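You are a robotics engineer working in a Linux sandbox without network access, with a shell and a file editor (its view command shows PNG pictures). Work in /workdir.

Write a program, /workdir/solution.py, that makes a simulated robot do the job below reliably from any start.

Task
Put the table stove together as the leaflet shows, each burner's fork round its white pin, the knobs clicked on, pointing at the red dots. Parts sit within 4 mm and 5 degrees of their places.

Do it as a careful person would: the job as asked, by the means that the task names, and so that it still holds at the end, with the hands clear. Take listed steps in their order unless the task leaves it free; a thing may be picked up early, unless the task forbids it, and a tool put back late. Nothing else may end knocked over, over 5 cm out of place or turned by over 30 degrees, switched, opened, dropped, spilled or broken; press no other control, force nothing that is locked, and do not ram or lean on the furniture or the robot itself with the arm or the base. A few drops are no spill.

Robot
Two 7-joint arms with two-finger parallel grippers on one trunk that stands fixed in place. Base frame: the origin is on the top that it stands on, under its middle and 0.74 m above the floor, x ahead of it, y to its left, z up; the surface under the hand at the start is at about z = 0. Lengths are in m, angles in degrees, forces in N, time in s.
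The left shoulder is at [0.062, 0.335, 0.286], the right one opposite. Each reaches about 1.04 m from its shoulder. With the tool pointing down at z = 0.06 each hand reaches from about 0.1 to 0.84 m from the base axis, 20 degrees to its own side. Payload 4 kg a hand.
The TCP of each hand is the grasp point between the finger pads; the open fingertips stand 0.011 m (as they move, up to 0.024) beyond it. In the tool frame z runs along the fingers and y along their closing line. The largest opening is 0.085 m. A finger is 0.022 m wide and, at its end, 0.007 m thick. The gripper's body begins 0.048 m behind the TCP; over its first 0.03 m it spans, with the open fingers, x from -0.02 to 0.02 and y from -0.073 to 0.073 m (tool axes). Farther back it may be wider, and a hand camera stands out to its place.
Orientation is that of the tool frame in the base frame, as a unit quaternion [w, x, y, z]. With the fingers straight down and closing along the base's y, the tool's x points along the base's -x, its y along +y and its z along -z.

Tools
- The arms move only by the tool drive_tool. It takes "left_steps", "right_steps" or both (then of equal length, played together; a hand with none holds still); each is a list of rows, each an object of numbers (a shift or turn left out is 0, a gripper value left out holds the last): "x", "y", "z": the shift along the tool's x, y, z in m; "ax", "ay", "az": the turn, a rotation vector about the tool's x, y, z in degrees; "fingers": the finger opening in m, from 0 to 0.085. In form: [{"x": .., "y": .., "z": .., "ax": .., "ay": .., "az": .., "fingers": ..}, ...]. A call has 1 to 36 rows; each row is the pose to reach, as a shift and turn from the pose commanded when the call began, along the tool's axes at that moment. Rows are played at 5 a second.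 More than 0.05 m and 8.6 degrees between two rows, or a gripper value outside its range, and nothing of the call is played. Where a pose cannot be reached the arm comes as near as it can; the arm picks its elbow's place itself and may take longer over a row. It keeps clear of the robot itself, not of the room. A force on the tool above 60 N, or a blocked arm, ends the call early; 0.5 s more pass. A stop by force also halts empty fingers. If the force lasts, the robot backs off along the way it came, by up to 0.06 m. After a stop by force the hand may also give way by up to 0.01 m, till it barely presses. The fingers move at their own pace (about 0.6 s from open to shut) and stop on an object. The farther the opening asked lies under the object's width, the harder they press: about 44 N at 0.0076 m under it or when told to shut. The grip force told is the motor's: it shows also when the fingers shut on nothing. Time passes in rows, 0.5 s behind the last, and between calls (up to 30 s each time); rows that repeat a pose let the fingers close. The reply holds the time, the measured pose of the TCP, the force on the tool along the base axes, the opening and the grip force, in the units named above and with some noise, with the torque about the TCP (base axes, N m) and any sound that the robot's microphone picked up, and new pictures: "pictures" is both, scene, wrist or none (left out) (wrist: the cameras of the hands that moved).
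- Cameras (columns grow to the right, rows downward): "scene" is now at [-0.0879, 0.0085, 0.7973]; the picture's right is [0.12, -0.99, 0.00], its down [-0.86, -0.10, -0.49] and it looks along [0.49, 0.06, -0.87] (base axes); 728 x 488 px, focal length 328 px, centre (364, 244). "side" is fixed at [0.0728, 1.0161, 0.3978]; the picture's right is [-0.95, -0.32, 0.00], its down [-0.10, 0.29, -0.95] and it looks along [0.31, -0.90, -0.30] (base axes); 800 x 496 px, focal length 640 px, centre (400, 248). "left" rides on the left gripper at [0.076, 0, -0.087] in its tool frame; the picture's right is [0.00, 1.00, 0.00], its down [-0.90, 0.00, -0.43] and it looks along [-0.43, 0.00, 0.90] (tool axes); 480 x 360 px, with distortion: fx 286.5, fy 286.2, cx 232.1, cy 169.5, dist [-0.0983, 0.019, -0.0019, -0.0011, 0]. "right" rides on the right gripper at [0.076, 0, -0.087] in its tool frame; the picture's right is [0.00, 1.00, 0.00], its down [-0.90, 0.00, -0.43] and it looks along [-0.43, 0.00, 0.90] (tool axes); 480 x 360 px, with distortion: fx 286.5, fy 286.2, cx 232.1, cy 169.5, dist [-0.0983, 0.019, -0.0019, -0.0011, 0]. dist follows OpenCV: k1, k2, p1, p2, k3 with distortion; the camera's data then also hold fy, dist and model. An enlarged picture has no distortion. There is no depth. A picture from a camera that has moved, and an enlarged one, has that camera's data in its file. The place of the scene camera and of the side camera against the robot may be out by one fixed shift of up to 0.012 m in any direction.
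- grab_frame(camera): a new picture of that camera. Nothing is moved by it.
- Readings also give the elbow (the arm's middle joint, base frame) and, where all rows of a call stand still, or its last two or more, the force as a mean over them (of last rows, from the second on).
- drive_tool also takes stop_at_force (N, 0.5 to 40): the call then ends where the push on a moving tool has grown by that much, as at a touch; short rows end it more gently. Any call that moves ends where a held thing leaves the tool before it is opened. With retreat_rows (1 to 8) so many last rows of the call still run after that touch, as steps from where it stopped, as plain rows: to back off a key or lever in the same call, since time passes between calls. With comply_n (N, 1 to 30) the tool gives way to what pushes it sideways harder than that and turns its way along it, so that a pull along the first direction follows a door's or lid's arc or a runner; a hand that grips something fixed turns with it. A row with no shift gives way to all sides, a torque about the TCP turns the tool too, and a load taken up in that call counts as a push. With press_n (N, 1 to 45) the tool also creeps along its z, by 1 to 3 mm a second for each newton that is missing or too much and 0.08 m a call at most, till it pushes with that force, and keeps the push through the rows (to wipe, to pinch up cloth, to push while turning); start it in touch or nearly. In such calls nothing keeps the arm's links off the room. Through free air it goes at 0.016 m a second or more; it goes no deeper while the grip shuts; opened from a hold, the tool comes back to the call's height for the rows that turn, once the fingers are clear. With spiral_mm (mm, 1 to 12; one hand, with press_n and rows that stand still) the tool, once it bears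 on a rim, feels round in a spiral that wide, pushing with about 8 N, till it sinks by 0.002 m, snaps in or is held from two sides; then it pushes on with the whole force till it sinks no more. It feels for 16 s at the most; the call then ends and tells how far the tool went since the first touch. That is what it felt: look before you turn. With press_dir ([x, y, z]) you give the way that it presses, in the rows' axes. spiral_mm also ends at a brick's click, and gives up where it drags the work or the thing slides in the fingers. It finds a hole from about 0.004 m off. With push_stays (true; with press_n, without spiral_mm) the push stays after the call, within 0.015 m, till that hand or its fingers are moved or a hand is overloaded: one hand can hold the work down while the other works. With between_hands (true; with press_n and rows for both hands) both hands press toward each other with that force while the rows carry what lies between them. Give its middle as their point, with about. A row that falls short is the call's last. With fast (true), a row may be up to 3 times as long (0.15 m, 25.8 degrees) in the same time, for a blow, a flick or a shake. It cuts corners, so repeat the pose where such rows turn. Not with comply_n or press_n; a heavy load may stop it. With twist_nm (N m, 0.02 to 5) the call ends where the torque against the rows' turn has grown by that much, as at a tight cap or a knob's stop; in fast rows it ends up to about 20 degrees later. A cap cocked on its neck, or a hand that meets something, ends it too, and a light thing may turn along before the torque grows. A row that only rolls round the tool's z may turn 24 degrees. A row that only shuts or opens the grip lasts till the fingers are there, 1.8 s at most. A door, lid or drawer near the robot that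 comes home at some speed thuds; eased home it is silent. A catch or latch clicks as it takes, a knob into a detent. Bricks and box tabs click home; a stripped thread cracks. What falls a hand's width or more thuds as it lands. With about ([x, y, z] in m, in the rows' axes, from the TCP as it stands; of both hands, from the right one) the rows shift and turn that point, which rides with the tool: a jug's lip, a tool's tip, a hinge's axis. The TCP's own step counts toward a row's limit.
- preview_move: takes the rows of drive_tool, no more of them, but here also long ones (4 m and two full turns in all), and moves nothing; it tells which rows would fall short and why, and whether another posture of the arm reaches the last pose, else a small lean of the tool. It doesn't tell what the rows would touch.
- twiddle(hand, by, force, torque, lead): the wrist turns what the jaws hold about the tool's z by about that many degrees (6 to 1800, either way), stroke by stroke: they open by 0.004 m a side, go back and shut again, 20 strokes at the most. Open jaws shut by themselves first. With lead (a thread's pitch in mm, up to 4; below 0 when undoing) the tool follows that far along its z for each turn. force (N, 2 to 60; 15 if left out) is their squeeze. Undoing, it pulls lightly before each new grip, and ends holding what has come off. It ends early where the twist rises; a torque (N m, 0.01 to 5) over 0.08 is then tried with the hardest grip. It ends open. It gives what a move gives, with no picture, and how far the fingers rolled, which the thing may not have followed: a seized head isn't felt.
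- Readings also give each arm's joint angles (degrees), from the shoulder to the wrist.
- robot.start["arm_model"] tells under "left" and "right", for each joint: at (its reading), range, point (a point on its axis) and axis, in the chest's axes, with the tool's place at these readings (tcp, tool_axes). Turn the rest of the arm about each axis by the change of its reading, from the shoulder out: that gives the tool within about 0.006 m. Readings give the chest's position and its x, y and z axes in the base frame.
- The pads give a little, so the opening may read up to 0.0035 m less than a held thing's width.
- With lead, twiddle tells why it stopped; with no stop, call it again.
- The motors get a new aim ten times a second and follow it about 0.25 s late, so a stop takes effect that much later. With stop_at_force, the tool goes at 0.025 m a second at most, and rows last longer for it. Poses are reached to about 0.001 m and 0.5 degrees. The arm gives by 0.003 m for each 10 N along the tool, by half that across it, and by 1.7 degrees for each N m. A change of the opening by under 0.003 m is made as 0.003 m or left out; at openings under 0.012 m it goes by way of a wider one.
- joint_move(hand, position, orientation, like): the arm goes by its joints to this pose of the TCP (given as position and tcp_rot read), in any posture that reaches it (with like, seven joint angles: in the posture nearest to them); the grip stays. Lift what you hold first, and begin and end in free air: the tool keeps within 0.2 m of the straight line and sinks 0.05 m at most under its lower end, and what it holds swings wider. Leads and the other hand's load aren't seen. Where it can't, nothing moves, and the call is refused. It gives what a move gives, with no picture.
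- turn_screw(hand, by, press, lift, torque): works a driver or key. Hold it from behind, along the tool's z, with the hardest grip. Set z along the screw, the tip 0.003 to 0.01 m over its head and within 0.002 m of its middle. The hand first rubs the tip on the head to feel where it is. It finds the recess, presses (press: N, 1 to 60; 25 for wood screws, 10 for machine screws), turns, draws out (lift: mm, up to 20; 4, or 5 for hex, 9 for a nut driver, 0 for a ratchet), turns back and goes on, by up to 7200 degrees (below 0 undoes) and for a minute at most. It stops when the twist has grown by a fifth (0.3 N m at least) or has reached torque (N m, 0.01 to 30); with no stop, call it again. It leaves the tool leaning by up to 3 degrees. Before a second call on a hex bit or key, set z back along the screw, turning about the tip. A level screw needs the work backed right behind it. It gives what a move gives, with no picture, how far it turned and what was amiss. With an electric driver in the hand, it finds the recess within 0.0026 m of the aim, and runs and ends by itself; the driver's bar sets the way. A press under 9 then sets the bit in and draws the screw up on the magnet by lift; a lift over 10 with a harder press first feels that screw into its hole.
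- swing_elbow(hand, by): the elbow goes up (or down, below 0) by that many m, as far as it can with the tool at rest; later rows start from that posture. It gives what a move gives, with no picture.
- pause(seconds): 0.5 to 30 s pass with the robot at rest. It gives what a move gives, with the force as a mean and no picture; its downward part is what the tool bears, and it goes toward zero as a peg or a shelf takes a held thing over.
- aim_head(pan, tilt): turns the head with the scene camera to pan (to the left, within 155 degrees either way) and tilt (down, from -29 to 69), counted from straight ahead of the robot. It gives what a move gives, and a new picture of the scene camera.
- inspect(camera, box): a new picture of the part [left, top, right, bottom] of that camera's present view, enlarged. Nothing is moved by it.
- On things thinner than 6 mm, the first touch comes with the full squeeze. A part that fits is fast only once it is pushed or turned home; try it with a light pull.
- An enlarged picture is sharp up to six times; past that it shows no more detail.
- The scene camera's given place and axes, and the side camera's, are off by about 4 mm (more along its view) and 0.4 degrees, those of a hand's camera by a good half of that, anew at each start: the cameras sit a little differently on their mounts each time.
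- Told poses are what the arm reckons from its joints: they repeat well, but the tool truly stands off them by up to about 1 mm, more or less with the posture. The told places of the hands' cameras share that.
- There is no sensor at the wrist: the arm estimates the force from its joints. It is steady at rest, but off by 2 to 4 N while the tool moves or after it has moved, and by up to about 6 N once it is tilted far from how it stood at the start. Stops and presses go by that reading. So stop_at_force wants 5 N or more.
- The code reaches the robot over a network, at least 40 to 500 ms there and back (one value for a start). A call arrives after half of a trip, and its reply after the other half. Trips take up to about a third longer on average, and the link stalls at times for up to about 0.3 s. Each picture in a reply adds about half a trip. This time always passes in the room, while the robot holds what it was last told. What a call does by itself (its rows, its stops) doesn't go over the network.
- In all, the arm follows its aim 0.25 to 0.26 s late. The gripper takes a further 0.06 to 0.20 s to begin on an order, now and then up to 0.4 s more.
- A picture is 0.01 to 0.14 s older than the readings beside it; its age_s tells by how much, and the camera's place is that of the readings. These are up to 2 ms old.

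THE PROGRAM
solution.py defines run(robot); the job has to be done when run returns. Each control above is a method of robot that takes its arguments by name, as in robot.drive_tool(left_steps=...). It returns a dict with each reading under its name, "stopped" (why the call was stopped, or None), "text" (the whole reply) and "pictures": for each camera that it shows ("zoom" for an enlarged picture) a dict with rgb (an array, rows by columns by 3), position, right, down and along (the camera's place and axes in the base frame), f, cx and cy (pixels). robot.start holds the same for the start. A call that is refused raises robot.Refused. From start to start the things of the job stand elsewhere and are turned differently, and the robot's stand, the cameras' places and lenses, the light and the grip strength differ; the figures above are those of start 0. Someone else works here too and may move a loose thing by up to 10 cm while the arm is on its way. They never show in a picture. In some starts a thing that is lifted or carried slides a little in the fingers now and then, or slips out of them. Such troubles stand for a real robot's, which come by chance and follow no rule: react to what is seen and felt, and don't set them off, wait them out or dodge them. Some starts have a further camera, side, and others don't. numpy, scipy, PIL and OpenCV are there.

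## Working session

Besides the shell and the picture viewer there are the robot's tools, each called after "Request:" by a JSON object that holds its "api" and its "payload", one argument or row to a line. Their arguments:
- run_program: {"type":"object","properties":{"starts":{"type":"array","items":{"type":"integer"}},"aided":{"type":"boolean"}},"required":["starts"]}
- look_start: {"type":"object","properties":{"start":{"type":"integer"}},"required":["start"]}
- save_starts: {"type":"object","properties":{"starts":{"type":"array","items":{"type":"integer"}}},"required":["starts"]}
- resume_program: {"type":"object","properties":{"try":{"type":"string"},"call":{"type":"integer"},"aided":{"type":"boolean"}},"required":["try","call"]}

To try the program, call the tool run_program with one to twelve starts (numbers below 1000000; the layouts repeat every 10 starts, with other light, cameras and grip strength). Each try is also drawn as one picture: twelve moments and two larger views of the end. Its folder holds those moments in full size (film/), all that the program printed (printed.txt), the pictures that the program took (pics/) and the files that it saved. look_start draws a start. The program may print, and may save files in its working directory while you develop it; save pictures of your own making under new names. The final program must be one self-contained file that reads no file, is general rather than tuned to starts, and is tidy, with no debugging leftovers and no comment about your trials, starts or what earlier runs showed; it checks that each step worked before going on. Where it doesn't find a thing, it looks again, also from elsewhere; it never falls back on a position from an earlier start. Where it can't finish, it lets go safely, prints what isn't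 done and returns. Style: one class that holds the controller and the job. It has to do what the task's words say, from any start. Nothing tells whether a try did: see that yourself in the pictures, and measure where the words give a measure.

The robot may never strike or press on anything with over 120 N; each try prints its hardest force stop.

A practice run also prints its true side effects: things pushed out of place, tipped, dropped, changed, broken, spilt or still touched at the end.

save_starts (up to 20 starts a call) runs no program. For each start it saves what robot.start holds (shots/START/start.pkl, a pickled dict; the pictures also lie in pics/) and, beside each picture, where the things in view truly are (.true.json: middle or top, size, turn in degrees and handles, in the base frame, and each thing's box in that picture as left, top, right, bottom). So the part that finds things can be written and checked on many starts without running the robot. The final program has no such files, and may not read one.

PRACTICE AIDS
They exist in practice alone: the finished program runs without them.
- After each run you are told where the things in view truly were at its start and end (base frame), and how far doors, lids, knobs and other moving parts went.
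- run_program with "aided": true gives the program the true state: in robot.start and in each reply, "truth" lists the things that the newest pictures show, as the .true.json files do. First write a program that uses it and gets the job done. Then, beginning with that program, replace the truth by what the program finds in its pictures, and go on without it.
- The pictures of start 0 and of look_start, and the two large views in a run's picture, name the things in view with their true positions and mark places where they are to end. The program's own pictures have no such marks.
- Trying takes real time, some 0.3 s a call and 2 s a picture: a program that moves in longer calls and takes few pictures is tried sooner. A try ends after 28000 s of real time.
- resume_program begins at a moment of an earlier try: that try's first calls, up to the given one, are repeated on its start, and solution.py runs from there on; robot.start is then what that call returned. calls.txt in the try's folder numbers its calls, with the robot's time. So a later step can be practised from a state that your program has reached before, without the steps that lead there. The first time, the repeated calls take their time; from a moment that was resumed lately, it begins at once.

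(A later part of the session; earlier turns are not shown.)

```bash
cd /workdir; wc src/*.py; cat src/a_geo.py
```

```text
  376  2649 18516 src/a_geo.py
  419  2991 23152 src/b_see.py
  417  2713 24030 src/c_ctl.py
  295  1599 15084 src/d_job.py
 1507  9952 80782 total
"""Assembles the two-burner table stove in the order of its leaflet.

Lengths are millimetres, angles degrees, poses 4x4 matrices in the base frame. Every thing is a
union of upright prisms in its own frame. The same prisms give the edges that are matched in the
pictures and the obstacles that the arms keep clear of.
"""
import itertools
from types import SimpleNamespace

import cv2
import numpy as np
from scipy.spatial.transform import Rotation

X, Y, Z = 0, 1, 2
SERIALS = itertools.count()  # every thing and shape carries one, so that it equals only itself
inv = np.linalg.inv


# ---------------------------------------------------------------- poses

def turn(axis, degrees):
    """The pose(s) turned about one coordinate axis."""
    angle = np.radians(degrees)
    pose = np.tile(np.eye(4), np.shape(angle) + (1, 1))
    i, j = (axis + 1) % 3, (axis + 2) % 3
    pose[..., i, i] = pose[..., j, j] = np.cos(angle)
    pose[..., j, i], pose[..., i, j] = np.sin(angle), -np.sin(angle)
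    return pose


def shift(x=0., y=0., z=0.):
    """The pose(s) shifted along the coordinate axes."""
    offset = np.stack(np.broadcast_arrays(x, y, z), -1)
    pose = np.tile(np.eye(4), offset.shape[:-1] + (1, 1))
    pose[..., :3, 3] = offset
    return pose


def pose_of(twist):
    """The pose(s) for a shift (three numbers) and a rotation vector (three more)."""
    twist = np.asarray(twist, float)
    pose = shift(*np.moveaxis(twist[..., :3], -1, 0))
    pose[..., :3, :3] = Rotation.from_rotvec(twist[..., 3:].reshape(-1, 3), degrees=True).as_matrix().reshape(twist.shape[:-1] + (3, 3))
    return pose


def twist_of(pose):
    return np.r_[pose[:3, 3], Rotation.from_matrix(pose[:3, :3]).as_rotvec(degrees=True)]


def moved(pose, points):
    return points @ pose[..., :3, :3].swapaxes(-1, -2) + pose[..., None, :3, 3]


def length(vectors):
    return np.sqrt((vectors * vectors).sum(-1))


def unit(vectors):
    return vectors / (length(vectors)[..., None] + 1e-9)


def apart(a, b):
    """The level distance between the origins of poses."""
    return length(a[..., :2, 3] - b[..., :2, 3])


def tilt_of(pose):
    return np.degrees(np.arccos(np.clip(pose[..., 2, 2], -1, 1)))


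def level(pose, height=0.):
    """The upright pose at this height with the same place and heading."""
    return shift(*pose[:2, 3], height) @ turn(Z, np.degrees(np.arctan2(pose[1, 0], pose[0, 0])))


def grid(*axes):
    """All combinations of the given values, as one flat array for each axis."""
    return [values.ravel() for values in np.meshgrid(*axes, indexing='ij')]


def steps(reach, pitch):
    count = int(round(reach / pitch))
    return np.arange(-count, count + 1) * float(pitch)


# ---------------------------------------------------------------- shapes

# Which edges of a prism show in pictures: none, the rims of its faces, only the outer or the inner rim,
# or its contour. The white mark and the prongs tell which way round a part lies.
UNSEEN, FACE, OUTER, INNER, BLACK, WHITE, PRONG = range(7)


def disc(radius, low, high, look=FACE, hole=0., x=0., y=0.):
    return x, y, 0., 0., radius, hole, low, high, look


def block(x, y, half_x, half_y, low, high, look=FACE):
    return x, y, half_x, half_y, 0., 0., low, high, look


def four_ways(x, y, half_x, half_y, *rest):
    return [(x, y, half_x, half_y, *rest), (-y, x, half_y, half_x, *rest),
            (-x, -y, half_x, half_y, *rest), (y, -x, half_y, half_x, *rest)]


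def outline(prism, pitch):
    """Rows of point, direction and facing (1 top, -1 bottom, 0 upright) along a prism's edges."""
    x, y, half_x, half_y, radius, hole, low, high, look = prism
    rim, pitch = [], pitch * (.6 if look >= WHITE else 1)
    if radius:
        corners = (x, y) + radius * turn(Z, np.arange(0, 360, 18))[:, :2, X]
        for r in filter(None, (radius * (look != INNER), hole * (look != OUTER))):
            count = int(np.clip(2 * np.pi * r / pitch, 12, 72))
            for a in np.arange(count) * 2 * np.pi / count:
                rim.append((x + r * np.cos(a), y + r * np.sin(a), -np.sin(a), np.cos(a)))
    else:
        corners = (x, y) + np.array([(1, 1), (-1, 1), (-1, -1), (1, -1)]) * (half_x, half_y)
        for a, b in zip(corners, np.roll(corners, -1, 0)):
            count = int(np.clip(length(b - a) / pitch, 1, 40))
            rim += [(*(a + (b - a) * (i + .5) / count), *unit(b - a)) for i in range(count)]
    rows = [(*corner, z, 0, 0, 1, 0) for corner in corners for z in np.arange(low + pitch / 2, high, pitch)]
    for px, py, dx, dy in rim:
        rows += [(px, py, high, dx, dy, 0, 1), (px, py, low, dx, dy, 0, -1)]
    return np.array(rows, float)


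def level_distance(prisms, x, y):
    """Signed distance from the prisms' cross sections; the last axis runs over the prisms."""
    x, y = x - prisms[:, 0], y - prisms[:, 1]
    a, b = abs(x) - prisms[:, 2], abs(y) - prisms[:, 3]
    outer = np.hypot(np.maximum(a, 0), np.maximum(b, 0)) + np.minimum(np.maximum(a, b), 0) - prisms[:, 4]
    return np.where(prisms[:, 5] > 0, np.maximum(outer, prisms[:, 5] - np.hypot(x, y)), outer)


def distance(prisms, points):
    """Signed distance of points from the nearest prism."""
    a = level_distance(prisms, points[..., :1], points[..., 1:2])
    b = np.maximum(prisms[:, 6] - points[..., 2:], points[..., 2:] - prisms[:, 7])
    return (np.hypot(np.maximum(a, 0), np.maximum(b, 0)) + np.minimum(np.maximum(a, b), 0)).min(-1)


def pierced(prisms, points, rays, start=-999., end=999.):
    """Whether each line, between `start` and `end` along its ray, runs through one of the prisms."""
    rays = np.where(abs(rays) < 1e-6, 1e-6, rays)[:, None]
    points = points[:, None]
    half = prisms[:, 2:4] + prisms[:, 4:5]
    a = (np.c_[prisms[:, :2] - half, prisms[:, 6]] - points) / rays
    b = (np.c_[prisms[:, :2] + half, prisms[:, 7]] - points) / rays
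    enter, leave = np.maximum(np.minimum(a, b).max(-1), start), np.minimum(np.maximum(a, b).min(-1), end)
    line, prism = np.nonzero(enter < leave)
    along = np.linspace(enter[line, prism], leave[line, prism], 9)
    spots = points[line, 0] + along[..., None] * rays[line, 0]
    inside = level_distance(prisms[prism], spots[..., 0], spots[..., 1]).min(0, initial=1) < 1e-6
    return np.bincount(line[inside], minlength=len(points)) > 0


def shape(name, prisms, pitch=3., **traits):
    """A kind of thing, with points along all its edges but for the rims on which another prism stands."""
    prisms = np.array(prisms, float)
    edges = np.vstack([np.c_[rows, np.full(len(rows), i)] for i, rows in enumerate(outline(prism, pitch) for prism in prisms)])
    beyond, aside = edges[:, :3] + edges[:, 6:7] * (0, 0, .3), np.cross(edges[:, 3:6], (0, 0, .3))
    edges = edges[np.minimum(distance(prisms, beyond + aside), distance(prisms, beyond - aside)) >= 0]
    points, owner = edges[:, :3], edges[:, 7].astype(int)
    low, high = np.r_[points[:, :2].min(0), prisms[:, 6].min()], np.r_[points[:, :2].max(0), prisms[:, 7].max()]
    return SimpleNamespace(serial=next(SERIALS), name=name, prisms=prisms, points=points, ways=edges[:, 3:6], facing=edges[:, 6],
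                           owner=owner, look=prisms[owner, 8], pitch=pitch, low=low, high=high, radius=high[0], **traits)


def thing(kind, pose):
    return SimpleNamespace(serial=next(SERIALS), kind=kind, pose=pose, station=None)


def standing(part):
    """Whether the part stands upright on the table."""
    return tilt_of(part.pose) < .1 and abs(part.pose[Z, 3]) < .1


def middle_of(part):
    return (part.pose @ shift(z=part.kind.high[Z] / 2))[:3, 3]


# ---------------------------------------------------------------- the stove and its parts
# plane: the height of the outline that is looked for first. fold: how many ways round it fits, 0 for any.
# seat: its place at a station. lead: how far above the seat it is still clear of the stove's fittings.
# width, opening: the fingers on it and round it. tip: the fingertips' height on it.
# holds: where it may be gripped, as x, y and the turn of the hand. waist: the heights of its widest wall.

STATIONS = (-92., 92.)
ACROSS = [(0, 0, 0)]
BESIDE_FORK = [(0, 0, angle + side) for side in (90, 270) for angle in (0, -15, 15, -30, 30)]


def burner(name, r):
    prongs = [block(x, r + 5.1, 1.6, 6.3, 17, 24.2, PRONG) for x in (-5.3, 5.3)]
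    return shape(name, [disc(r, 24, 31, hole=r - 3.7), disc(r, 17, 24), disc(11.7, 0, 17), *prongs],
                 2., plane=31, fold=1, seat=(0, 0, 76), lead=42,
                 width=2 * r, opening=2 * r + 18, tip=18.5, holds=BESIDE_FORK, waist=(17, 31))


def flame_ring(name, r):
    return shape(name, [disc(r, 12, 19.4, hole=r - 4.7), disc(r, 7.4, 12), disc(r - 7.5, 0, 7.4)],
                 2.5, plane=19.4, fold=0, seat=(0, 0, 100), lead=18,
                 width=2 * r, opening=2 * r + 18, tip=8.5, holds=ACROSS, waist=(7.4, 19.4))


def cap(name, r):
    return shape(name, [disc(r, 7, 13.6), disc(r / 2, 13.6, 15.8, UNSEEN), disc(r - 9.6, 0, 7)],
                 2.5, plane=13.6, fold=0, seat=(0, 0, 112.4), lead=14,
                 width=2 * r - .5, opening=2 * r + 18, tip=7.6, holds=ACROSS, waist=(7, 13.6))


PAN = shape('drip pan', [disc(65, 2, 16, OUTER, 60.5), disc(60.5, 0, 2.3, INNER, 40.2)],
            plane=16, fold=0, seat=(0, 0, 70), lead=48,
            width=4.7, opening=22, tip=7, holds=[(0, 62.5, 0), (0, -62.5, 0)], waist=None)
SUPPORT = shape('pan support',
                four_ways(72, 0, 2, 72, 0, 0, 28, 40, BLACK) + four_ways(72, 72, 2.1, 2.1, 0, 0, 0, 40, BLACK)
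                + four_ways(72, 0, 2, 2, 0, 0, 40, 63.5, BLACK) + four_ways(50, 0, 24, 2.1, 0, 0, 63.5, 74, BLACK),
                6., plane=34, fold=4, seat=(0, 0, 70), lead=16,
                width=4.7, opening=25, tip=62, holds=[(40, 0, 0), (-40, 0, 0)], waist=None)
KNOB_RING = shape('knob ring', [disc(23, 7.7, 9, hole=11.2), disc(24, 1.5, 7.7, UNSEEN, 11.2), disc(24, 0, 1.5, hole=12.7)],
                  2., plane=9, fold=0, seat=(0, -123, 70), lead=30,
                  width=47.2, opening=64, tip=1.5, holds=ACROSS, waist=(0, 9))
KNOB = shape('gas knob', [disc(17.8, 0, 8, BLACK), block(0, 0, 5.3, 17.2, 8, 27, BLACK), block(0, 9.8, 1.8, 6.9, 27, 27.1, WHITE)],
             2., plane=5, fold=1, seat=(0, -123, 80), lead=20,
             width=11.9, opening=28, tip=10, holds=[(0, 0, 90), (0, 0, 270)], waist=(0, 8))
BURNERS = burner('large burner', 27), burner('small burner', 21)
FLAME_RINGS = flame_ring('large flame ring', 27), flame_ring('small flame ring', 21)
CAPS = cap('large burner cap', 28), cap('small burner cap', 22)
LEAFLET_ORDER = [(kind, station)
                 for pair in ((PAN, PAN), BURNERS, FLAME_RINGS, CAPS, (SUPPORT, SUPPORT), (KNOB_RING, KNOB_RING), (KNOB, KNOB))
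                 for station, kind in enumerate(pair)]
PARTS = list({kind.name: kind for kind, _ in LEAFLET_ORDER}.values())


def fittings(x, pin):
    """Cups, plate, socket, pin, red dot, boss and spindle of one station."""
    cups = [disc(9.4, 70, 76, BLACK, x=x + a, y=b) for a in (-72, 72) for b in (-72, 72)]
    return cups + [disc(39.2, 70, 72, x=x), disc(17, 72, 92, UNSEEN, 12.5, x), disc(2.5, 72, 113, UNSEEN, x=x, y=pin),
                   disc(3.7, 70, 70.1, x=x, y=-92), disc(10.6, 70, 76, UNSEEN, x=x, y=-123),
                   disc(3, 76, 95, UNSEEN, x=x, y=-123)]


STOVE = shape('stove', [block(0, -33.8, 190, 125, 0, 70, UNSEEN), block(199, -33.8, 9, 110, 0, 55, UNSEEN)]
              + fittings(STATIONS[0], 32.5) + fittings(STATIONS[1], 26.5), 4., plane=70, fold=1)
LEAFLET = shape('leaflet', [block(0, 152, 210, 152, -3, 0), block(0, 152, 205, 147, -150, -3, UNSEEN)], 10.)
LEAFLET_SLOPE = 61
TRUNK = shape('trunk', [disc(54, 0, 85), block(-30, 0, 108, 30, 80, 112), block(-140, 0, 85, 80, 720, 900)]
              + [block(4 - .21 * z, 0, 32, 22, z, z + 100) for z in range(110, 720, 100)], 99.)
COLUMN = shape('column', [disc(50, 0, 200), disc(62, 200, 340)], 99.)


# ---------------------------------------------------------------- the arms

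HANDS = ('left', 'right')
SHOULDER = {'left': shift(60, 330, 285.7), 'right': shift(60, -330, 285.7)}
JOINT_SIGNS = {'left': np.array([-1, 1, 1, 1, 1, 1, 1]), 'right': np.array([1, 1, -1, 1, -1, 1, -1])}
UPPER_ARM, FOREARM, WRIST_TO_TOOL = 420.8, 314.3, 309.5
LOWEST = np.array([-150, -60, -1, 14, -80, 4, -163])
HIGHEST = np.array([150, 110, 1, 142.5, 80, 112, 163])
PARKED = {'left': np.array([62., -5, 0, 100, 0, 85, 0]), 'right': np.array([-62., -5, 0, 100, 0, 85, 0])}
LINKS = [shape('upper arm', [disc(55, -UPPER_ARM, 50)], 99.), shape('forearm', [disc(50, -FOREARM, 50)], 99.),
         shape('hand', [disc(50, -WRIST_TO_TOOL, 0), block(30, 0, 75, 75, -150, 25)], 99.)]
FINGERS_DOWN = turn(Y, 180)
WIDE_OPEN = 85.


def links(hand, joints):
    """The poses of elbow, wrist and tool."""
    q = np.moveaxis(joints, -1, 0)
    elbow = SHOULDER[hand] @ turn(Z, q[0]) @ turn(Y, q[1]) @ turn(Z, q[2]) @ shift(z=UPPER_ARM)
    wrist = elbow @ turn(Y, q[3]) @ shift(z=FOREARM)
    return elbow, wrist, wrist @ turn(Z, q[4]) @ turn(Y, q[5]) @ turn(Z, q[6] + 180) @ shift(z=WRIST_TO_TOOL)


def joints_for(hand, tool):
    """The joint angles for tool poses, with the elbow straight above the line from shoulder to wrist."""
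    wrist = (inv(SHOULDER[hand]) @ tool @ shift(z=-WRIST_TO_TOOL))[..., :3, 3]
    span = length(wrist)
    bend = np.arccos(np.clip((span ** 2 - UPPER_ARM ** 2 - FOREARM ** 2) / (2 * UPPER_ARM * FOREARM), -1, 1))
    slope = np.arccos(wrist[..., 2] / span) - np.arctan2(FOREARM * np.sin(bend), UPPER_ARM + FOREARM * np.cos(bend))
    swing = np.arctan2(wrist[..., 1], wrist[..., 0])
    rest = turn(Y, -np.degrees(slope + bend)) @ turn(Z, -np.degrees(swing)) @ tool @ turn(Z, 180)
    return np.degrees(np.stack([swing, slope, 0 * swing, bend, np.arctan2(rest[..., 1, 2], rest[..., 0, 2]),
                                np.arccos(np.clip(rest[..., 2, 2], -1, 1)),
                                np.arctan2(rest[..., 2, 1], -rest[..., 2, 0])], -1))


def strain(joints):
    """A cost that grows toward the joints' limits and is infinite past them."""
    room = np.minimum(joints - LOWEST, HIGHEST - joints)
    cost = (np.clip(1 - room[..., 3:] / (5, 40, 8, 25), 0, 1) ** 2).sum(-1) + np.clip(1 - joints[..., 3] / 35, 0, 1)
    return np.where(room.min(-1) < 0, np.inf, cost + .3 * (joints[..., 6] / 160) ** 2)


def fingertip(opening):
    """How far the fingertips stand beyond the tool point; they swing on parallel links."""
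    return 10.6 + 57.15 * (np.sqrt(1 - ((opening / 2 - 5) / 57.15) ** 2) - .7547)


def finger_sections(opening, side):
    """Rows of balls (x, y, z, radius) in the tool frame, from a finger's tip back to its knuckle."""
    tip = fingertip(opening)
    rows = [[(x, side * (opening / 2 + r), tip - back, r) for x in xs]
            for back, r, xs in ((3.5, 3.5, (-7.5, 0, 7.5)), (11, 3.8, (-7.2, 0, 7.2)), (21, 5.5, (-5.5, 5.5)),
                                (33, 8, (-4, 4)), (47, 13, (0,)))]
    return [np.array(row) for row in rows + [[(0, side * (42 + opening / 7), -63, 20)]]]


def hand_balls(opening):
    body = [(0, 0, -72, 26), (0, 0, -105, 42), (0, 0, -150, 45), (0, 0, -200, 47), (0, 0, -255, 48),
            (76, -22, -100, 26), (76, 22, -100, 26), (45, 0, -125, 32)]
    return np.vstack(finger_sections(opening, 1) + finger_sections(opening, -1) + [body])


def clearance(hand, joints, balls, obstacles):
    """For each posture and each obstacle, the gap to the arm and to the balls that ride on the tool."""
    elbow, wrist, tool = links(hand, joints)
    limb = np.array([(0, 0, -back) for back in (0, 80, 160, 240)], float)
    centres = np.concatenate([moved(elbow, limb[:3]), moved(wrist, limb), moved(tool, balls[:, :3])], -2)
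    radii = np.broadcast_to(np.r_[[52.] * 7, balls[:, 3]], centres.shape[:-1])
    gaps = np.empty(joints.shape[:-1] + (len(obstacles),))
    for i, obstacle in enumerate(obstacles):
        kind, local = obstacle.kind, moved(inv(obstacle.pose), centres)
        gap = np.maximum(kind.low - local, local - kind.high).max(-1) - radii
        near = gap < 30
        gap[near] = distance(kind.prisms, local[near]) - radii[near]
        gaps[..., i] = gap.min(-1)
    return gaps


LEANS = np.array([0, 8, -8, 16, -16, 23, -23, 30, -30])
HOVER = shift(z=-100)
TABLE_LEAD = 80  # no loose part is taller
SPARE = 30  # a carried part is first measured this much higher than it must be
RELAY_COST, RIGHTING_COST = 2., 5.
MOST_ATTEMPTS = 12


def grips_for(kind):
    """Tool poses in the part's frame and what each costs. The hand leans about its closing line only."""
    hold, lean = grid(np.arange(len(kind.holds)), LEANS)
    x, y, angle = np.array(kind.holds, float)[hold].T
    corner = -6 * np.clip(lean / 15, -1, 1)
    height = kind.tip + (11 - abs(corner)) * abs(np.sin(np.radians(lean)))
    grips = (shift(x, y, height) @ turn(Z, angle) @ FINGERS_DOWN @ turn(Y, lean)
             @ shift(-corner, 0, -fingertip(kind.width)))
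    cost = abs(lean) / 30 + ((lean - 3) / 22) ** 2 + (((angle + 45) % 90 - 45) / 35) ** 2
    return grips, cost + .6 * (kind in BURNERS) * (grips[:, 1, 0] < 0)  # the camera should see the fork


def righting_grips(kind, pose):
    """Grips across the waist of a part that lies tipped over; those cost most that leave it the steepest when set down."""
    low, high = kind.waist
    angle, lean, aside, depth, height = grid(np.arange(0, 360, 12), np.arange(-180, 180, 8), (-7, 0, 7), (4.5, 9),
                                             np.unique([min(low + 2.5, high - 2.5), (low + high) / 2, high - 2.5]))
    grips = (shift(z=height) @ turn(Z, angle) @ FINGERS_DOWN @ turn(Y, lean)
             @ shift(aside, 0, depth - fingertip(2 * kind.radius)))
    left_over = np.maximum(np.maximum(lean - 76, -46 - lean), 0)
    cost = left_over / 12 + (abs(lean) / 60) ** 2 + abs(aside) / 14 + (9 - depth) / 9 + abs(height - (low + high) / 2) / 8
    tools = pose @ grips
    able = (left_over < 73) & (tools[:, 2, 2] < -.2) & (abs(tools[:, 2, 1]) < .55)
    balls = hand_balls(2 * kind.radius + 2)
    able[able] = (distance(kind.prisms, moved(grips[able], balls[:, :3])) - balls[:, 3]).min(1) > 0
    return grips[able], cost[able] + 2 * tools[able, 2, 1] ** 2


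def same_ways(kind):
    """The turns that leave a part as it is."""
    return turn(Z, np.arange(0, 360, 360 / kind.fold if kind.fold else 15))


def way_length(a, b):
    """About how far the arm's parts go between two postures."""
    return length(np.subtract(a, b) * (6, 6, 3, 4, 2, 3, .8))
```

```bash
cd /workdir; cat src/b_see.py
```

```text
# ---------------------------------------------------------------- pictures

FAINTEST_EDGE = .045  # change of colour for each pixel, as a share of the brightness


def slopes(rgb):
    """The colour gradients, a weight that evens out brightness, and the edges' doubled directions."""
    smooth = cv2.GaussianBlur(rgb, (0, 0), .8)
    gx, gy = (cv2.Sobel(smooth, -1, *order, scale=1 / 8) for order in ((1, 0), (0, 1)))
    weight = 1 / (cv2.GaussianBlur(rgb.mean(2), (0, 0), 2) + 30)
    xx, yy, xy = (gx * gx).sum(2), (gy * gy).sum(2), (gx * gy).sum(2)
    field = np.dstack([yy - xx, -2 * xy]) / (xx + yy + (1.5 * FAINTEST_EDGE / weight) ** 2)[..., None]
    return gx, gy, weight, field


def view_of(picture, mount):
    """A picture prepared for matching. `mount` is the correction of its camera's given place."""
    pose = shift(*1000 * np.asarray(picture['position']))
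    pose[:3, :3] = Rotation.from_matrix(np.transpose([picture[axis] for axis in ('right', 'down', 'along')])).as_matrix()
    rgb = picture['rgb'].astype(np.float32)
    gx, gy, weight, field = slopes(rgb)
    free = np.zeros(rgb.shape[:2], np.uint8)
    free[3:-3, 3:-3] = 1
    return SimpleNamespace(pose=pose @ mount, f=picture['f'], centre=np.array([picture['cx'], picture['cy']]) - .5,
                           rgb=rgb, gx=gx, gy=gy, weight=weight, field=field, free=free, outlined=False)


def remounted(view, mount):
    return SimpleNamespace(**{**vars(view), 'pose': view.pose @ mount})


def pixels(view, points, camera=None):
    local = moved(inv(view.pose if camera is None else camera), points)
    return local[..., :2] / np.maximum(local[..., 2:], 1) * view.f + view.centre


def pixel_size(view, points):
    return np.maximum(moved(inv(view.pose), points)[..., 2], 1) / view.f


def lookup(image, spots):
    """The pixels nearest to the spots; the picture's border stands for all that lies outside."""
    rows, columns = image.shape[:2]
    return image[np.clip(spots[..., 1] + .5, 0, rows - 1).astype(int), np.clip(spots[..., 0] + .5, 0, columns - 1).astype(int)]


def blank_out(view, balls):
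    """Marks as hidden what lies behind the hull of these balls (x, y, z, radius)."""
    circle = turn(Z, np.arange(0, 360, 30))[:, :2, 0]
    radii = balls[:, 3] / pixel_size(view, balls[:, :3]) + 3
    rim = pixels(view, balls[:, :3])[:, None] + radii[:, None, None] * circle
    cv2.fillConvexPoly(view.free, cv2.convexHull(np.clip(rim, -9999, 9999).reshape(-1, 2).astype(np.int32)), 0)


def in_sight(view, points, others):
    """Which points lie in the picture with neither the fingers nor one of the other things before them."""
    seen = lookup(view.free, pixels(view, points)) > 0
    for other in others:
        local = moved(inv(other.pose), np.vstack([points[seen], view.pose[:3, 3]]))
        rays = local[-1] - local[:-1]
        seen[seen] = ~pierced(other.kind.prisms, local[:-1], unit(rays), 1.5, length(rays)[:, None])
    return seen


def own_edges(kind, eye, outlined):
    """The edge points that show from a point of the kind's frame, by number, and which side of each is the brighter.

    These are the rims of the faces turned that way and the contour of what is black, or of the whole if `outlined`.
    """
    rays = unit(eye - kind.points)
    rim = (kind.look != UNSEEN) & (kind.look != BLACK) & (kind.facing != 0) & (kind.facing * rays[:, Z] > -.25)
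    index = np.flatnonzero((rim | (kind.look == BLACK) | outlined) & (abs((kind.ways * rays).sum(1)) < .93))
    index = index[~pierced(kind.prisms, kind.points[index], rays[index], 1.5)]
    points, rays, look = kind.points[index], rays[index], kind.look[index]
    side = unit(np.cross(kind.ways[index], rays))
    solid = kind.prisms[(kind.prisms[:, 8] == BLACK) | outlined]
    contour = pierced(solid, points - .4 * side, rays) * 1. - pierced(solid, points + .4 * side, rays)
    keep = rim[index] | (contour != 0)
    return index[keep], np.select([look == BLACK, look == WHITE], [contour, -1.], 0)[keep]


def visible_edges(view, kind, pose, others=()):
    """The edge points that should show in the view, in the kind's frame; the telling ones give away its way round."""
    index, brighter = own_edges(kind, (inv(pose) @ view.pose)[:3, 3], view.outlined or tilt_of(pose) > 20)
    seen = in_sight(view, moved(pose, kind.points[index]), others)
    index = index[seen]
    pixel = float(np.median(pixel_size(view, moved(pose, kind.points[index] if len(index) else kind.points))))
    return SimpleNamespace(points=kind.points[index], ways=kind.ways[index], brighter=brighter[seen],
                           telling=kind.look[index] >= WHITE, pixel=pixel)


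def projected(view, poses, edges):
    spots = pixels(view, moved(poses, edges.points))
    return spots, unit(pixels(view, moved(poses, edges.points + .5 * edges.ways)) - spots)


def doubled(ways):
    return np.stack([ways[..., 0] ** 2 - ways[..., 1] ** 2, 2 * ways[..., 0] * ways[..., 1]], -1)


def agreement(view, edges, poses, blur):
    """For each pose, how well each edge point lies on an edge of the picture that runs the same way."""
    spots, ways = projected(view, poses, edges)
    field = cv2.GaussianBlur(view.field, (0, 0), blur) if blur > .5 else view.field
    return (lookup(field, spots) * doubled(ways)).sum(-1) * lookup(view.free, spots)


def nearest_edges(view, pose, edges, reach):
    """Looks across each edge point for the picture's edge. Returns its pixel, the normal and whether it is there."""
    spots, ways = projected(view, pose, edges)
    normals = ways[:, ::-1] * (-1, 1)
    offsets = steps(reach + 1, .5)
    probe = (spots[:, None] + offsets[:, None] * normals[:, None]).astype(np.float32)
    gx, gy = (cv2.remap(image, probe, None, cv2.INTER_CUBIC) for image in (view.gx, view.gy))
    across, along = (gx * axis[:, None, :1] + gy * axis[:, None, 1:] for axis in (normals, ways))
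    size = length(across)
    strength = (size - length(along)) * lookup(view.weight, probe)
    peak = (size >= np.roll(size, 1, 1)) & (size > np.roll(size, -1, 1)) & (strength > FAINTEST_EDGE)
    peak[:, [0, -1]] = False
    strength *= np.where(across.sum(2) * edges.brighter[:, None] < 0, .4, 1)
    merit = np.where(peak, np.sqrt(abs(strength)) * np.exp(-(offsets / reach) ** 2), 0)
    best, row = np.clip(merit.argmax(1), 1, len(offsets) - 2), np.arange(len(spots))
    before, at, after = (size[row, best + i] for i in (-1, 0, 1))
    offset = offsets[best] + .25 * np.clip((before - after) / (before - 2 * at + after - 1e-6), -1, 1)
    return spots + offset[:, None] * normals, normals, peak.any(1)


def adjust(views, kind, place, spread, reaches, others=()):
    """Fits a kind's edges to the views by robust least squares.

    `place(x)` gives the thing's pose and a correction of the cameras for the unknowns x, whose
    likely sizes are `spread`. `reaches` tell how far to look for edges in each round.
    """
    spread = np.array(spread, float)
    x = np.zeros(len(spread))
    for reach in reaches:
        pose, mount = place(x)
        pairs = []
        for view in views:
            seen = remounted(view, mount)
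            edges = visible_edges(seen, kind, pose, others)
            if len(edges.points):
                span = max(reach / edges.pixel, 1.5)
                spots, normals, there = nearest_edges(seen, pose, edges, span)
                pairs.append((view, edges.points[there], spots[there], normals[there], span))
        if not pairs:
            break

        def misses(x):
            pose, mount = place(x)
            return np.concatenate([((pixels(view, moved(pose, points), view.pose @ mount) - spots) * normals).sum(1)
                                   for view, points, spots, normals, _ in pairs])

        scale = np.concatenate([np.full(len(points), span / 3) for _, points, _, _, span in pairs])
        miss = misses(x)
        slope = np.transpose([(misses(x + .01 * change) - miss) / .01 for change in np.diag(spread)])
        step = np.zeros(len(x))
        for _ in range(6):
            weighted = slope.T * (.3 / (scale ** 2 + (miss + slope @ step) ** 2))
            step = -np.linalg.solve(weighted @ slope + np.eye(len(x)), weighted @ miss + x / np.maximum(spread, 1e-9))
        x = x + step * spread
    return x


def sighting(views, kind, pose, others=()):
    """A thing at this pose, with the share of its visible edges that the pictures bear out."""
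    found, hits, telling = thing(kind, pose), [], []
    for view in views:
        edges = visible_edges(view, kind, pose, others)
        found.pixel, slack = edges.pixel, max(.55 / edges.pixel, 1.)
        if len(edges.points) > 8:
            spots, _, there = nearest_edges(view, pose, edges, slack)
            there &= length(spots - pixels(view, moved(pose, edges.points))) < slack
            hits, telling = hits + list(there), telling + list(there[edges.telling])
    found.count, found.share, found.marked = len(hits), np.mean(hits or [0]), np.mean(telling) if len(telling) > 6 else 0.
    found.shown = max(in_sight(view, moved(pose, kind.points[::5]), others).mean() for view in views)
    found.evidence = found.count * kind.pitch * (found.share - .45)
    return found


def refined(views, kind, pose, spread, reaches, others=(), pivot=None):
    """The sighting after a fit. The spread is meant along the axes of `pivot`, or else those of the base."""
    pivot = shift(*pose[:3, 3]) if pivot is None else pivot
    x = adjust(views, kind, lambda x: (pivot @ pose_of(x) @ inv(pivot) @ pose, np.eye(4)), spread, reaches, others)
    return sighting(views, kind, pivot @ pose_of(x) @ inv(pivot) @ pose, others)


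def best_of(view, kind, pose, poses, pitch, others=()):
    """Of the poses near a pose, the one that suits the picture best, and how well."""
    edges = visible_edges(view, kind, pose, others)
    if not len(edges.points):
        return 0., pose
    scores = (agreement(view, edges, poses, .4 * pitch / edges.pixel) - .4).sum(-1)
    return scores.max(), poses[scores.argmax()]


def settle(view, kind, pose, reach, turns=(0,), others=()):
    """Finds a resting thing that lies within `reach` of a pose and is turned about its axis by one of `turns`."""
    pitch = max(reach / 4, 1.)
    shifts = shift(*grid(steps(reach, pitch), steps(reach, pitch)))
    tries = [best_of(view, kind, turned, shifts @ turned, pitch, others) for turned in pose @ turn(Z, turns)]
    pose = max(tries, key=lambda attempt: attempt[0])[1]
    return refined([view], kind, pose, (4, 4, 0, 0, 0, 5 * bool(kind.fold or tilt_of(pose))), (pitch + 1, 1.5, 1, .7), others)


def plan_view(view, image, area, height, pitch):
    """The image as seen from above on the plane at `height`, over area = (x0, y0, x1, y1)."""
    to_camera = inv(view.pose) @ shift(area[0], area[1], height)
    lens = np.array([[view.f, 0, view.centre[0]], [0, view.f, view.centre[1]], [0, 0, 1]])
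    size = tuple(int((area[i + 2] - area[i]) / pitch) + 1 for i in (0, 1))
    return cv2.warpPerspective(image, lens @ to_camera[:3, [0, 1, 3]] * (pitch, pitch, 1), size,
                               flags=cv2.INTER_LINEAR | cv2.WARP_INVERSE_MAP)


def candidates(view, kind, area, height, count):
    """Poses in the area at which the kind's main outline may lie, best first."""
    size = kind.high[0] - kind.low[0]
    pitch, z = (4. if size > 140 else 1.5), height + kind.plane
    area = np.add(area, np.multiply((-1, -1, 1, 1), size / 2))
    pixel = float(np.median(pixel_size(view, np.array([[*area[:2], z], [*area[2:], z]]))))
    rgb = cv2.GaussianBlur(view.rgb, (0, 0), np.clip(.4 * pitch / pixel, .3, 4))
    field = slopes(plan_view(view, rgb, area, z, pitch))[3] * plan_view(view, view.free, area, z, pitch)[..., None]
    low, high = kind.prisms[kind.owner, 6:8].T
    cut = (low <= kind.plane) & (kind.plane <= high) & (kind.facing > 0)
    half = int(length(kind.points[:, :2]).max() / pitch) + 2
    angles = np.arange(0, 360 / kind.fold, 330 / size ** .8) if size > 140 else [0]
    scores = []
    for angle in angles:
        spots = np.round(moved(turn(Z, angle), kind.points[cut])[:, :2] / pitch).astype(int) + half
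        kernel = np.zeros((2 * half + 1, 2 * half + 1, 2), np.float32)
        np.add.at(kernel, (spots[:, 1], spots[:, 0]), doubled(moved(turn(Z, angle), kind.ways[cut])) / cut.sum())
        scores.append(sum(cv2.filter2D(field[..., i], -1, kernel[..., i], borderType=cv2.BORDER_CONSTANT) for i in (0, 1)))
    score, which = np.max(scores, 0), np.argmax(scores, 0)
    poses = []
    while len(poses) < count and score.max() > .1:
        row, column = np.unravel_index(score.argmax(), score.shape)
        poses.append(shift(area[0] + column * pitch, area[1] + row * pitch, height) @ turn(Z, angles[which[row, column]]))
        cv2.circle(score, (int(column), int(row)), int(max(14, size / 8) / pitch), 0, -1)
    return poses


def greenness(rgb):
    red, green, blue = np.moveaxis(np.log(rgb + 8), -1, 0)
    return np.minimum(green - (red + blue) / 2, 2 * (green - red))


def colour_fits(view, kind, pose):
    """Whether some of the part has its kind's colour; glare may whiten the rest."""
    points = np.transpose(grid(*np.linspace(kind.low, kind.high, 17).T))
    spots = pixels(view, moved(pose, points[distance(kind.prisms, points) < -1]))
    colours = lookup(view.rgb, spots)[lookup(view.free, spots) > 0]
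    if len(colours) < 5:
        return kind.radius > 60
    yellowness = np.percentile((colours[:, 0] - colours[:, 2]) / (colours[:, 0] + colours[:, 2] + 20), 85)
    if kind in FLAME_RINGS:
        return yellowness > .14
    dark = np.percentile(colours.mean(1), 20) < .7 * np.median(view.rgb[::8, ::8])
    return (yellowness < .3 or kind is KNOB_RING) and np.percentile(greenness(colours), 25) < .22 and (dark or kind not in (*CAPS, KNOB, SUPPORT))


def recognise(view, kind, pose, reach, others=()):
    """The part of this kind that rests about there, turned any way, or None."""
    if kind is SUPPORT:
        found = settle(view, kind, pose, reach + 6, steps(9, 3), others)
    elif kind is KNOB:
        found = settle(view, kind, pose, reach + 4, np.arange(0, 360, 12), others)
    else:
        found = settle(view, kind, pose, reach, (0,), others)
    if kind in BURNERS and found.share > .4:
        turned = settle(view, kind, found.pose, 0, np.arange(0, 360, 2), others)
        found = turned if turned.marked > .5 else found
    return found if found.share > .55 and found.shown > .45 else None


def parts_in(view, kinds, area, others):
    """The parts that stand on the table within the area; where two readings overlap the stronger counts."""
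    found = []
    for kind in kinds:
        for pose in candidates(view, kind, area, 0, 7):
            if in_sight(view, moved(pose, kind.points[::9]), others).mean() > .4:
                part = recognise(view, kind, pose, 7, others)
                if part and part.share > .62 and (kind.fold != 1 or part.marked > .5) and colour_fits(view, kind, part.pose):
                    found.append(part)
    kept = []
    for part in sorted(found, key=lambda part: -part.evidence):
        if not any(overlap(part, other) for other in kept):
            kept.append(part)
    return kept


def overlap(a, b):
    return apart(a.pose, b.pose) < .75 * (a.kind.radius + b.kind.radius) and abs(a.pose[2, 3] - b.pose[2, 3]) < 30


def unexplained(view, others):
    """The view with the edges of known things blanked out."""
    free = view.free.copy()
    for other in others:
        if other.kind.pitch < 20:
            points, ways = moved(other.pose, other.kind.points), other.kind.ways @ other.pose[:3, :3].T
            seen = in_sight(view, points, others) & (other.kind.facing != 0)
            ends = pixels(view, points[seen, None] + ways[seen, None] * np.array([[-.8], [.8]]) * other.kind.pitch)
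            width = np.clip(2.5 / np.median(pixel_size(view, points)), 2, 9)
            cv2.polylines(free, ends.round().astype(np.int32), False, 0, int(width))
    return SimpleNamespace(**{**vars(view), 'free': free, 'field': view.field * free[..., None], 'outlined': True})


def resting_places(views, kind, centre, reach, others):
    """Points within reach at which the middle of a fallen part may be: just over something, and among edges."""
    pitch = kind.radius / 4.5
    places = np.transpose(grid(centre[X] + steps(reach, pitch), centre[Y] + steps(reach, pitch), np.arange(4, 185, pitch)))
    gap = places[:, Z].copy()
    for other in others:
        local = moved(inv(other.pose), places)
        near = np.maximum(other.kind.low - local, local - other.kind.high).max(1) < kind.radius + 8
        gap[near] = np.minimum(gap[near], distance(other.kind.prisms, local[near]))
    places = places[(gap > -1) & (gap < min(kind.radius + 8, 50)) & (length(places[:, :2] - centre[:2]) < reach)]
    votes = 0
    for view in views:
        size = int(2.2 * kind.radius / pixel_size(view, centre[None])[0])
        votes += lookup(cv2.blur(length(view.field), (size, size)) * size, pixels(view, places)) > 3.5
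    return places[votes >= min(len(views), 2)]


def aspects(kind, count):
    """For every direction of view, by slope and bearing: some of the edge points that show, and how many do."""
    eyes = (turn(Z, np.arange(0, 360, 15)) @ turn(Y, np.arange(0, 181, 12))[:, None])[..., :3, Z]
    shown = [own_edges(kind, 300 * eye, True)[0] for eye in eyes.reshape(-1, 3)]
    shown = [index[kind.look[index] < WHITE] for index in shown]
    samples = [index[np.linspace(0, len(index) - 1, count).astype(int)] for index in shown]
    return np.reshape(samples, eyes.shape[:2] + (count,)), np.reshape([len(index) for index in shown], eyes.shape[:2])


def likeness(view, kind, poses, samples, counts, blur):
    """How well the edges that would show at each pose suit the picture, give or take `blur`."""
    blur = max(blur / np.median(pixel_size(view, poses[:, :3, 3])), .3)
    field = cv2.GaussianBlur(view.field, (0, 0), blur)
    field /= np.hypot(length(field), .4 / np.hypot(1, .85 * blur))[..., None]
    scores = []
    for some in np.array_split(poses, len(poses) // 20000 + 1):
        x, y, z = unit((view.pose[:3, 3] - some[:, None, :3, 3]) @ some[:, :3, :3])[:, 0].T
        aspect = np.rint(np.degrees(np.arccos(z)) / 12).astype(int), np.rint(np.degrees(np.arctan2(y, x)) / 15).astype(int)
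        spots, ways = projected(view, some, SimpleNamespace(points=kind.points[samples[aspect]], ways=kind.ways[samples[aspect]]))
        fits = ((lookup(field, spots) * doubled(ways)).sum(-1) - .3) * lookup(view.free, spots)
        scores.append(fits.mean(1) * np.sqrt(counts[aspect]))
    return np.concatenate(scores)


def likely_poses(views, kind, places):
    """Tries the part at the places in all manner of attitudes, and breeds ever finer changes of the best."""
    chance = np.random.default_rng(0)
    middle = shift(z=np.mean(kind.waist or kind.plane))
    samples, counts = aspects(kind, 120)
    poses = shift(*places[chance.integers(len(places), size=np.clip(60 * len(places), 60000, 500000))].T)
    poses[:, :3, :3] = Rotation.from_quat(chance.normal(size=(len(poses), 4)) * (1 if kind.waist else (.2, .2, 1, 1))).as_matrix()
    for fineness, skip, kept, brood in ((7, 5, 3000, 30), (10, 3, 700, 70), (16, 2, 150, 150), (26, 1, 60, 200), (40, 1, 8, 1)):
        blur = kind.radius / fineness
        scores = sum(likeness(view, kind, poses @ inv(middle), samples[..., ::skip], counts, blur) for view in views)
        poses = poses[np.argsort(-scores)]
        niches = np.c_[poses[:, :3, 3] / kind.radius * 2.5, poses[:, :3, Z] * 1.5].round()
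        best = poses[np.sort(np.unique(niches, axis=0, return_index=True)[1])[:kept]]
        twists = chance.normal(size=(brood, len(best), 6)) * np.repeat((.8 * blur, 70 / fineness), 3)
        twists[0] = 0
        poses = (best @ pose_of(twists)).reshape(-1, 4, 4)
    return np.concatenate([best, best @ turn(Y, 180)]) @ inv(middle)


def fallen_part(views, kind, centre, reach, others):
    """The best reading of a part that lies any way up within reach of a point, or None."""
    views = [unexplained(view, others) for view in views]
    places = resting_places(views, kind, centre, reach, others)
    found = []
    for pose in likely_poses(views, kind, places) if len(places) else ():
        part = refined(views, kind, pose, (3, 3, 3, 6, 6, 6), (4, 2.5, 1.5, 1), others)
        if kind.fold == 1 and part.share > .35:
            turned = part.pose @ turn(Z, np.arange(0, 360, 180 if kind is KNOB else 3))
            pose = max(turned, key=lambda pose: sum(best_of(view, kind, pose, pose[None], 1.5)[0] for view in views))
            part = refined(views, kind, pose, (3, 3, 3, 6, 6, 6), (1.5, 1, .7), others)
        points = moved(part.pose, kind.points)
        gap = min(points[:, Z].min(), *(distance(other.kind.prisms, moved(inv(other.pose), points)).min() for other in others))
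        part.merit = part.count * (part.share - .3) * (1 - np.clip(abs(gap) / 10 - .15, 0, .3))  # it must rest on something
        if part.share > .45 and part.count * kind.pitch > 6 * kind.radius * len(views) and sum(
                colour_fits(view, kind, part.pose) for view in views) >= len(views) / 2:
            found.append(part)
    part = max(found, key=lambda part: part.merit, default=None)
    if part and tilt_of(part.pose) < 7 and part.pose[Z, 3] < 3.5:
        return refined(views, kind, level(part.pose), (2, 2, 0, 0, 0, 2 * bool(kind.fold)), (1.5, 1), others)
    return part


def find_table(views):
    """The pose and the half sizes of the green top, with x pointing away from the robot."""
    area, pitch, green = (-400, -1300, 1150, 1300), 5, 0
    for view in views:
        green |= (plan_view(view, greenness(cv2.GaussianBlur(view.rgb, (0, 0), 1)), area, 0, pitch) > .1).astype(np.uint8)
    _, labels, stats, _ = cv2.connectedComponentsWithStats(cv2.morphologyEx(green, cv2.MORPH_OPEN, np.ones((9, 9))))
    large = np.flatnonzero(stats[1:, cv2.CC_STAT_AREA] > (150 / pitch) ** 2) + 1
    if not len(large):
        return None
    spots = np.argwhere(np.isin(labels, large))[:, ::-1] * pitch + area[:2]
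    centre, size, angle = cv2.minAreaRect(spots.astype(np.float32))
    quarters = round(angle / 90)
    return SimpleNamespace(pose=shift(*centre) @ turn(Z, angle - 90 * quarters), half=np.roll(size, quarters) / 2)


def find_leaflet(view, table, others):
    """The leaflet's board, which stands on the table and faces the robot."""
    upright = turn(Z, -90) @ turn(X, LEAFLET_SLOPE)
    x, y = grid(steps(table.half[0] - 150, 8), steps(table.half[1] - 200, 8))
    rim = np.flatnonzero((LEAFLET.owner == 0) & (LEAFLET.facing > 0))[::2]
    edges = SimpleNamespace(points=LEAFLET.points[rim], ways=LEAFLET.ways[rim])
    tries = []
    for angle in steps(12, 3):
        feet = table.pose @ shift(x, y) @ turn(Z, angle)
        scores = agreement(view, edges, feet @ upright, 1.2).mean(-1)
        tries.append((scores.max(), feet[scores.argmax()]))
    foot = max(tries, key=lambda attempt: attempt[0])[1]
    return refined([view], LEAFLET, foot @ upright, (9, 9, 4, 0, 2, 2), (10, 6, 4), others, foot)
```

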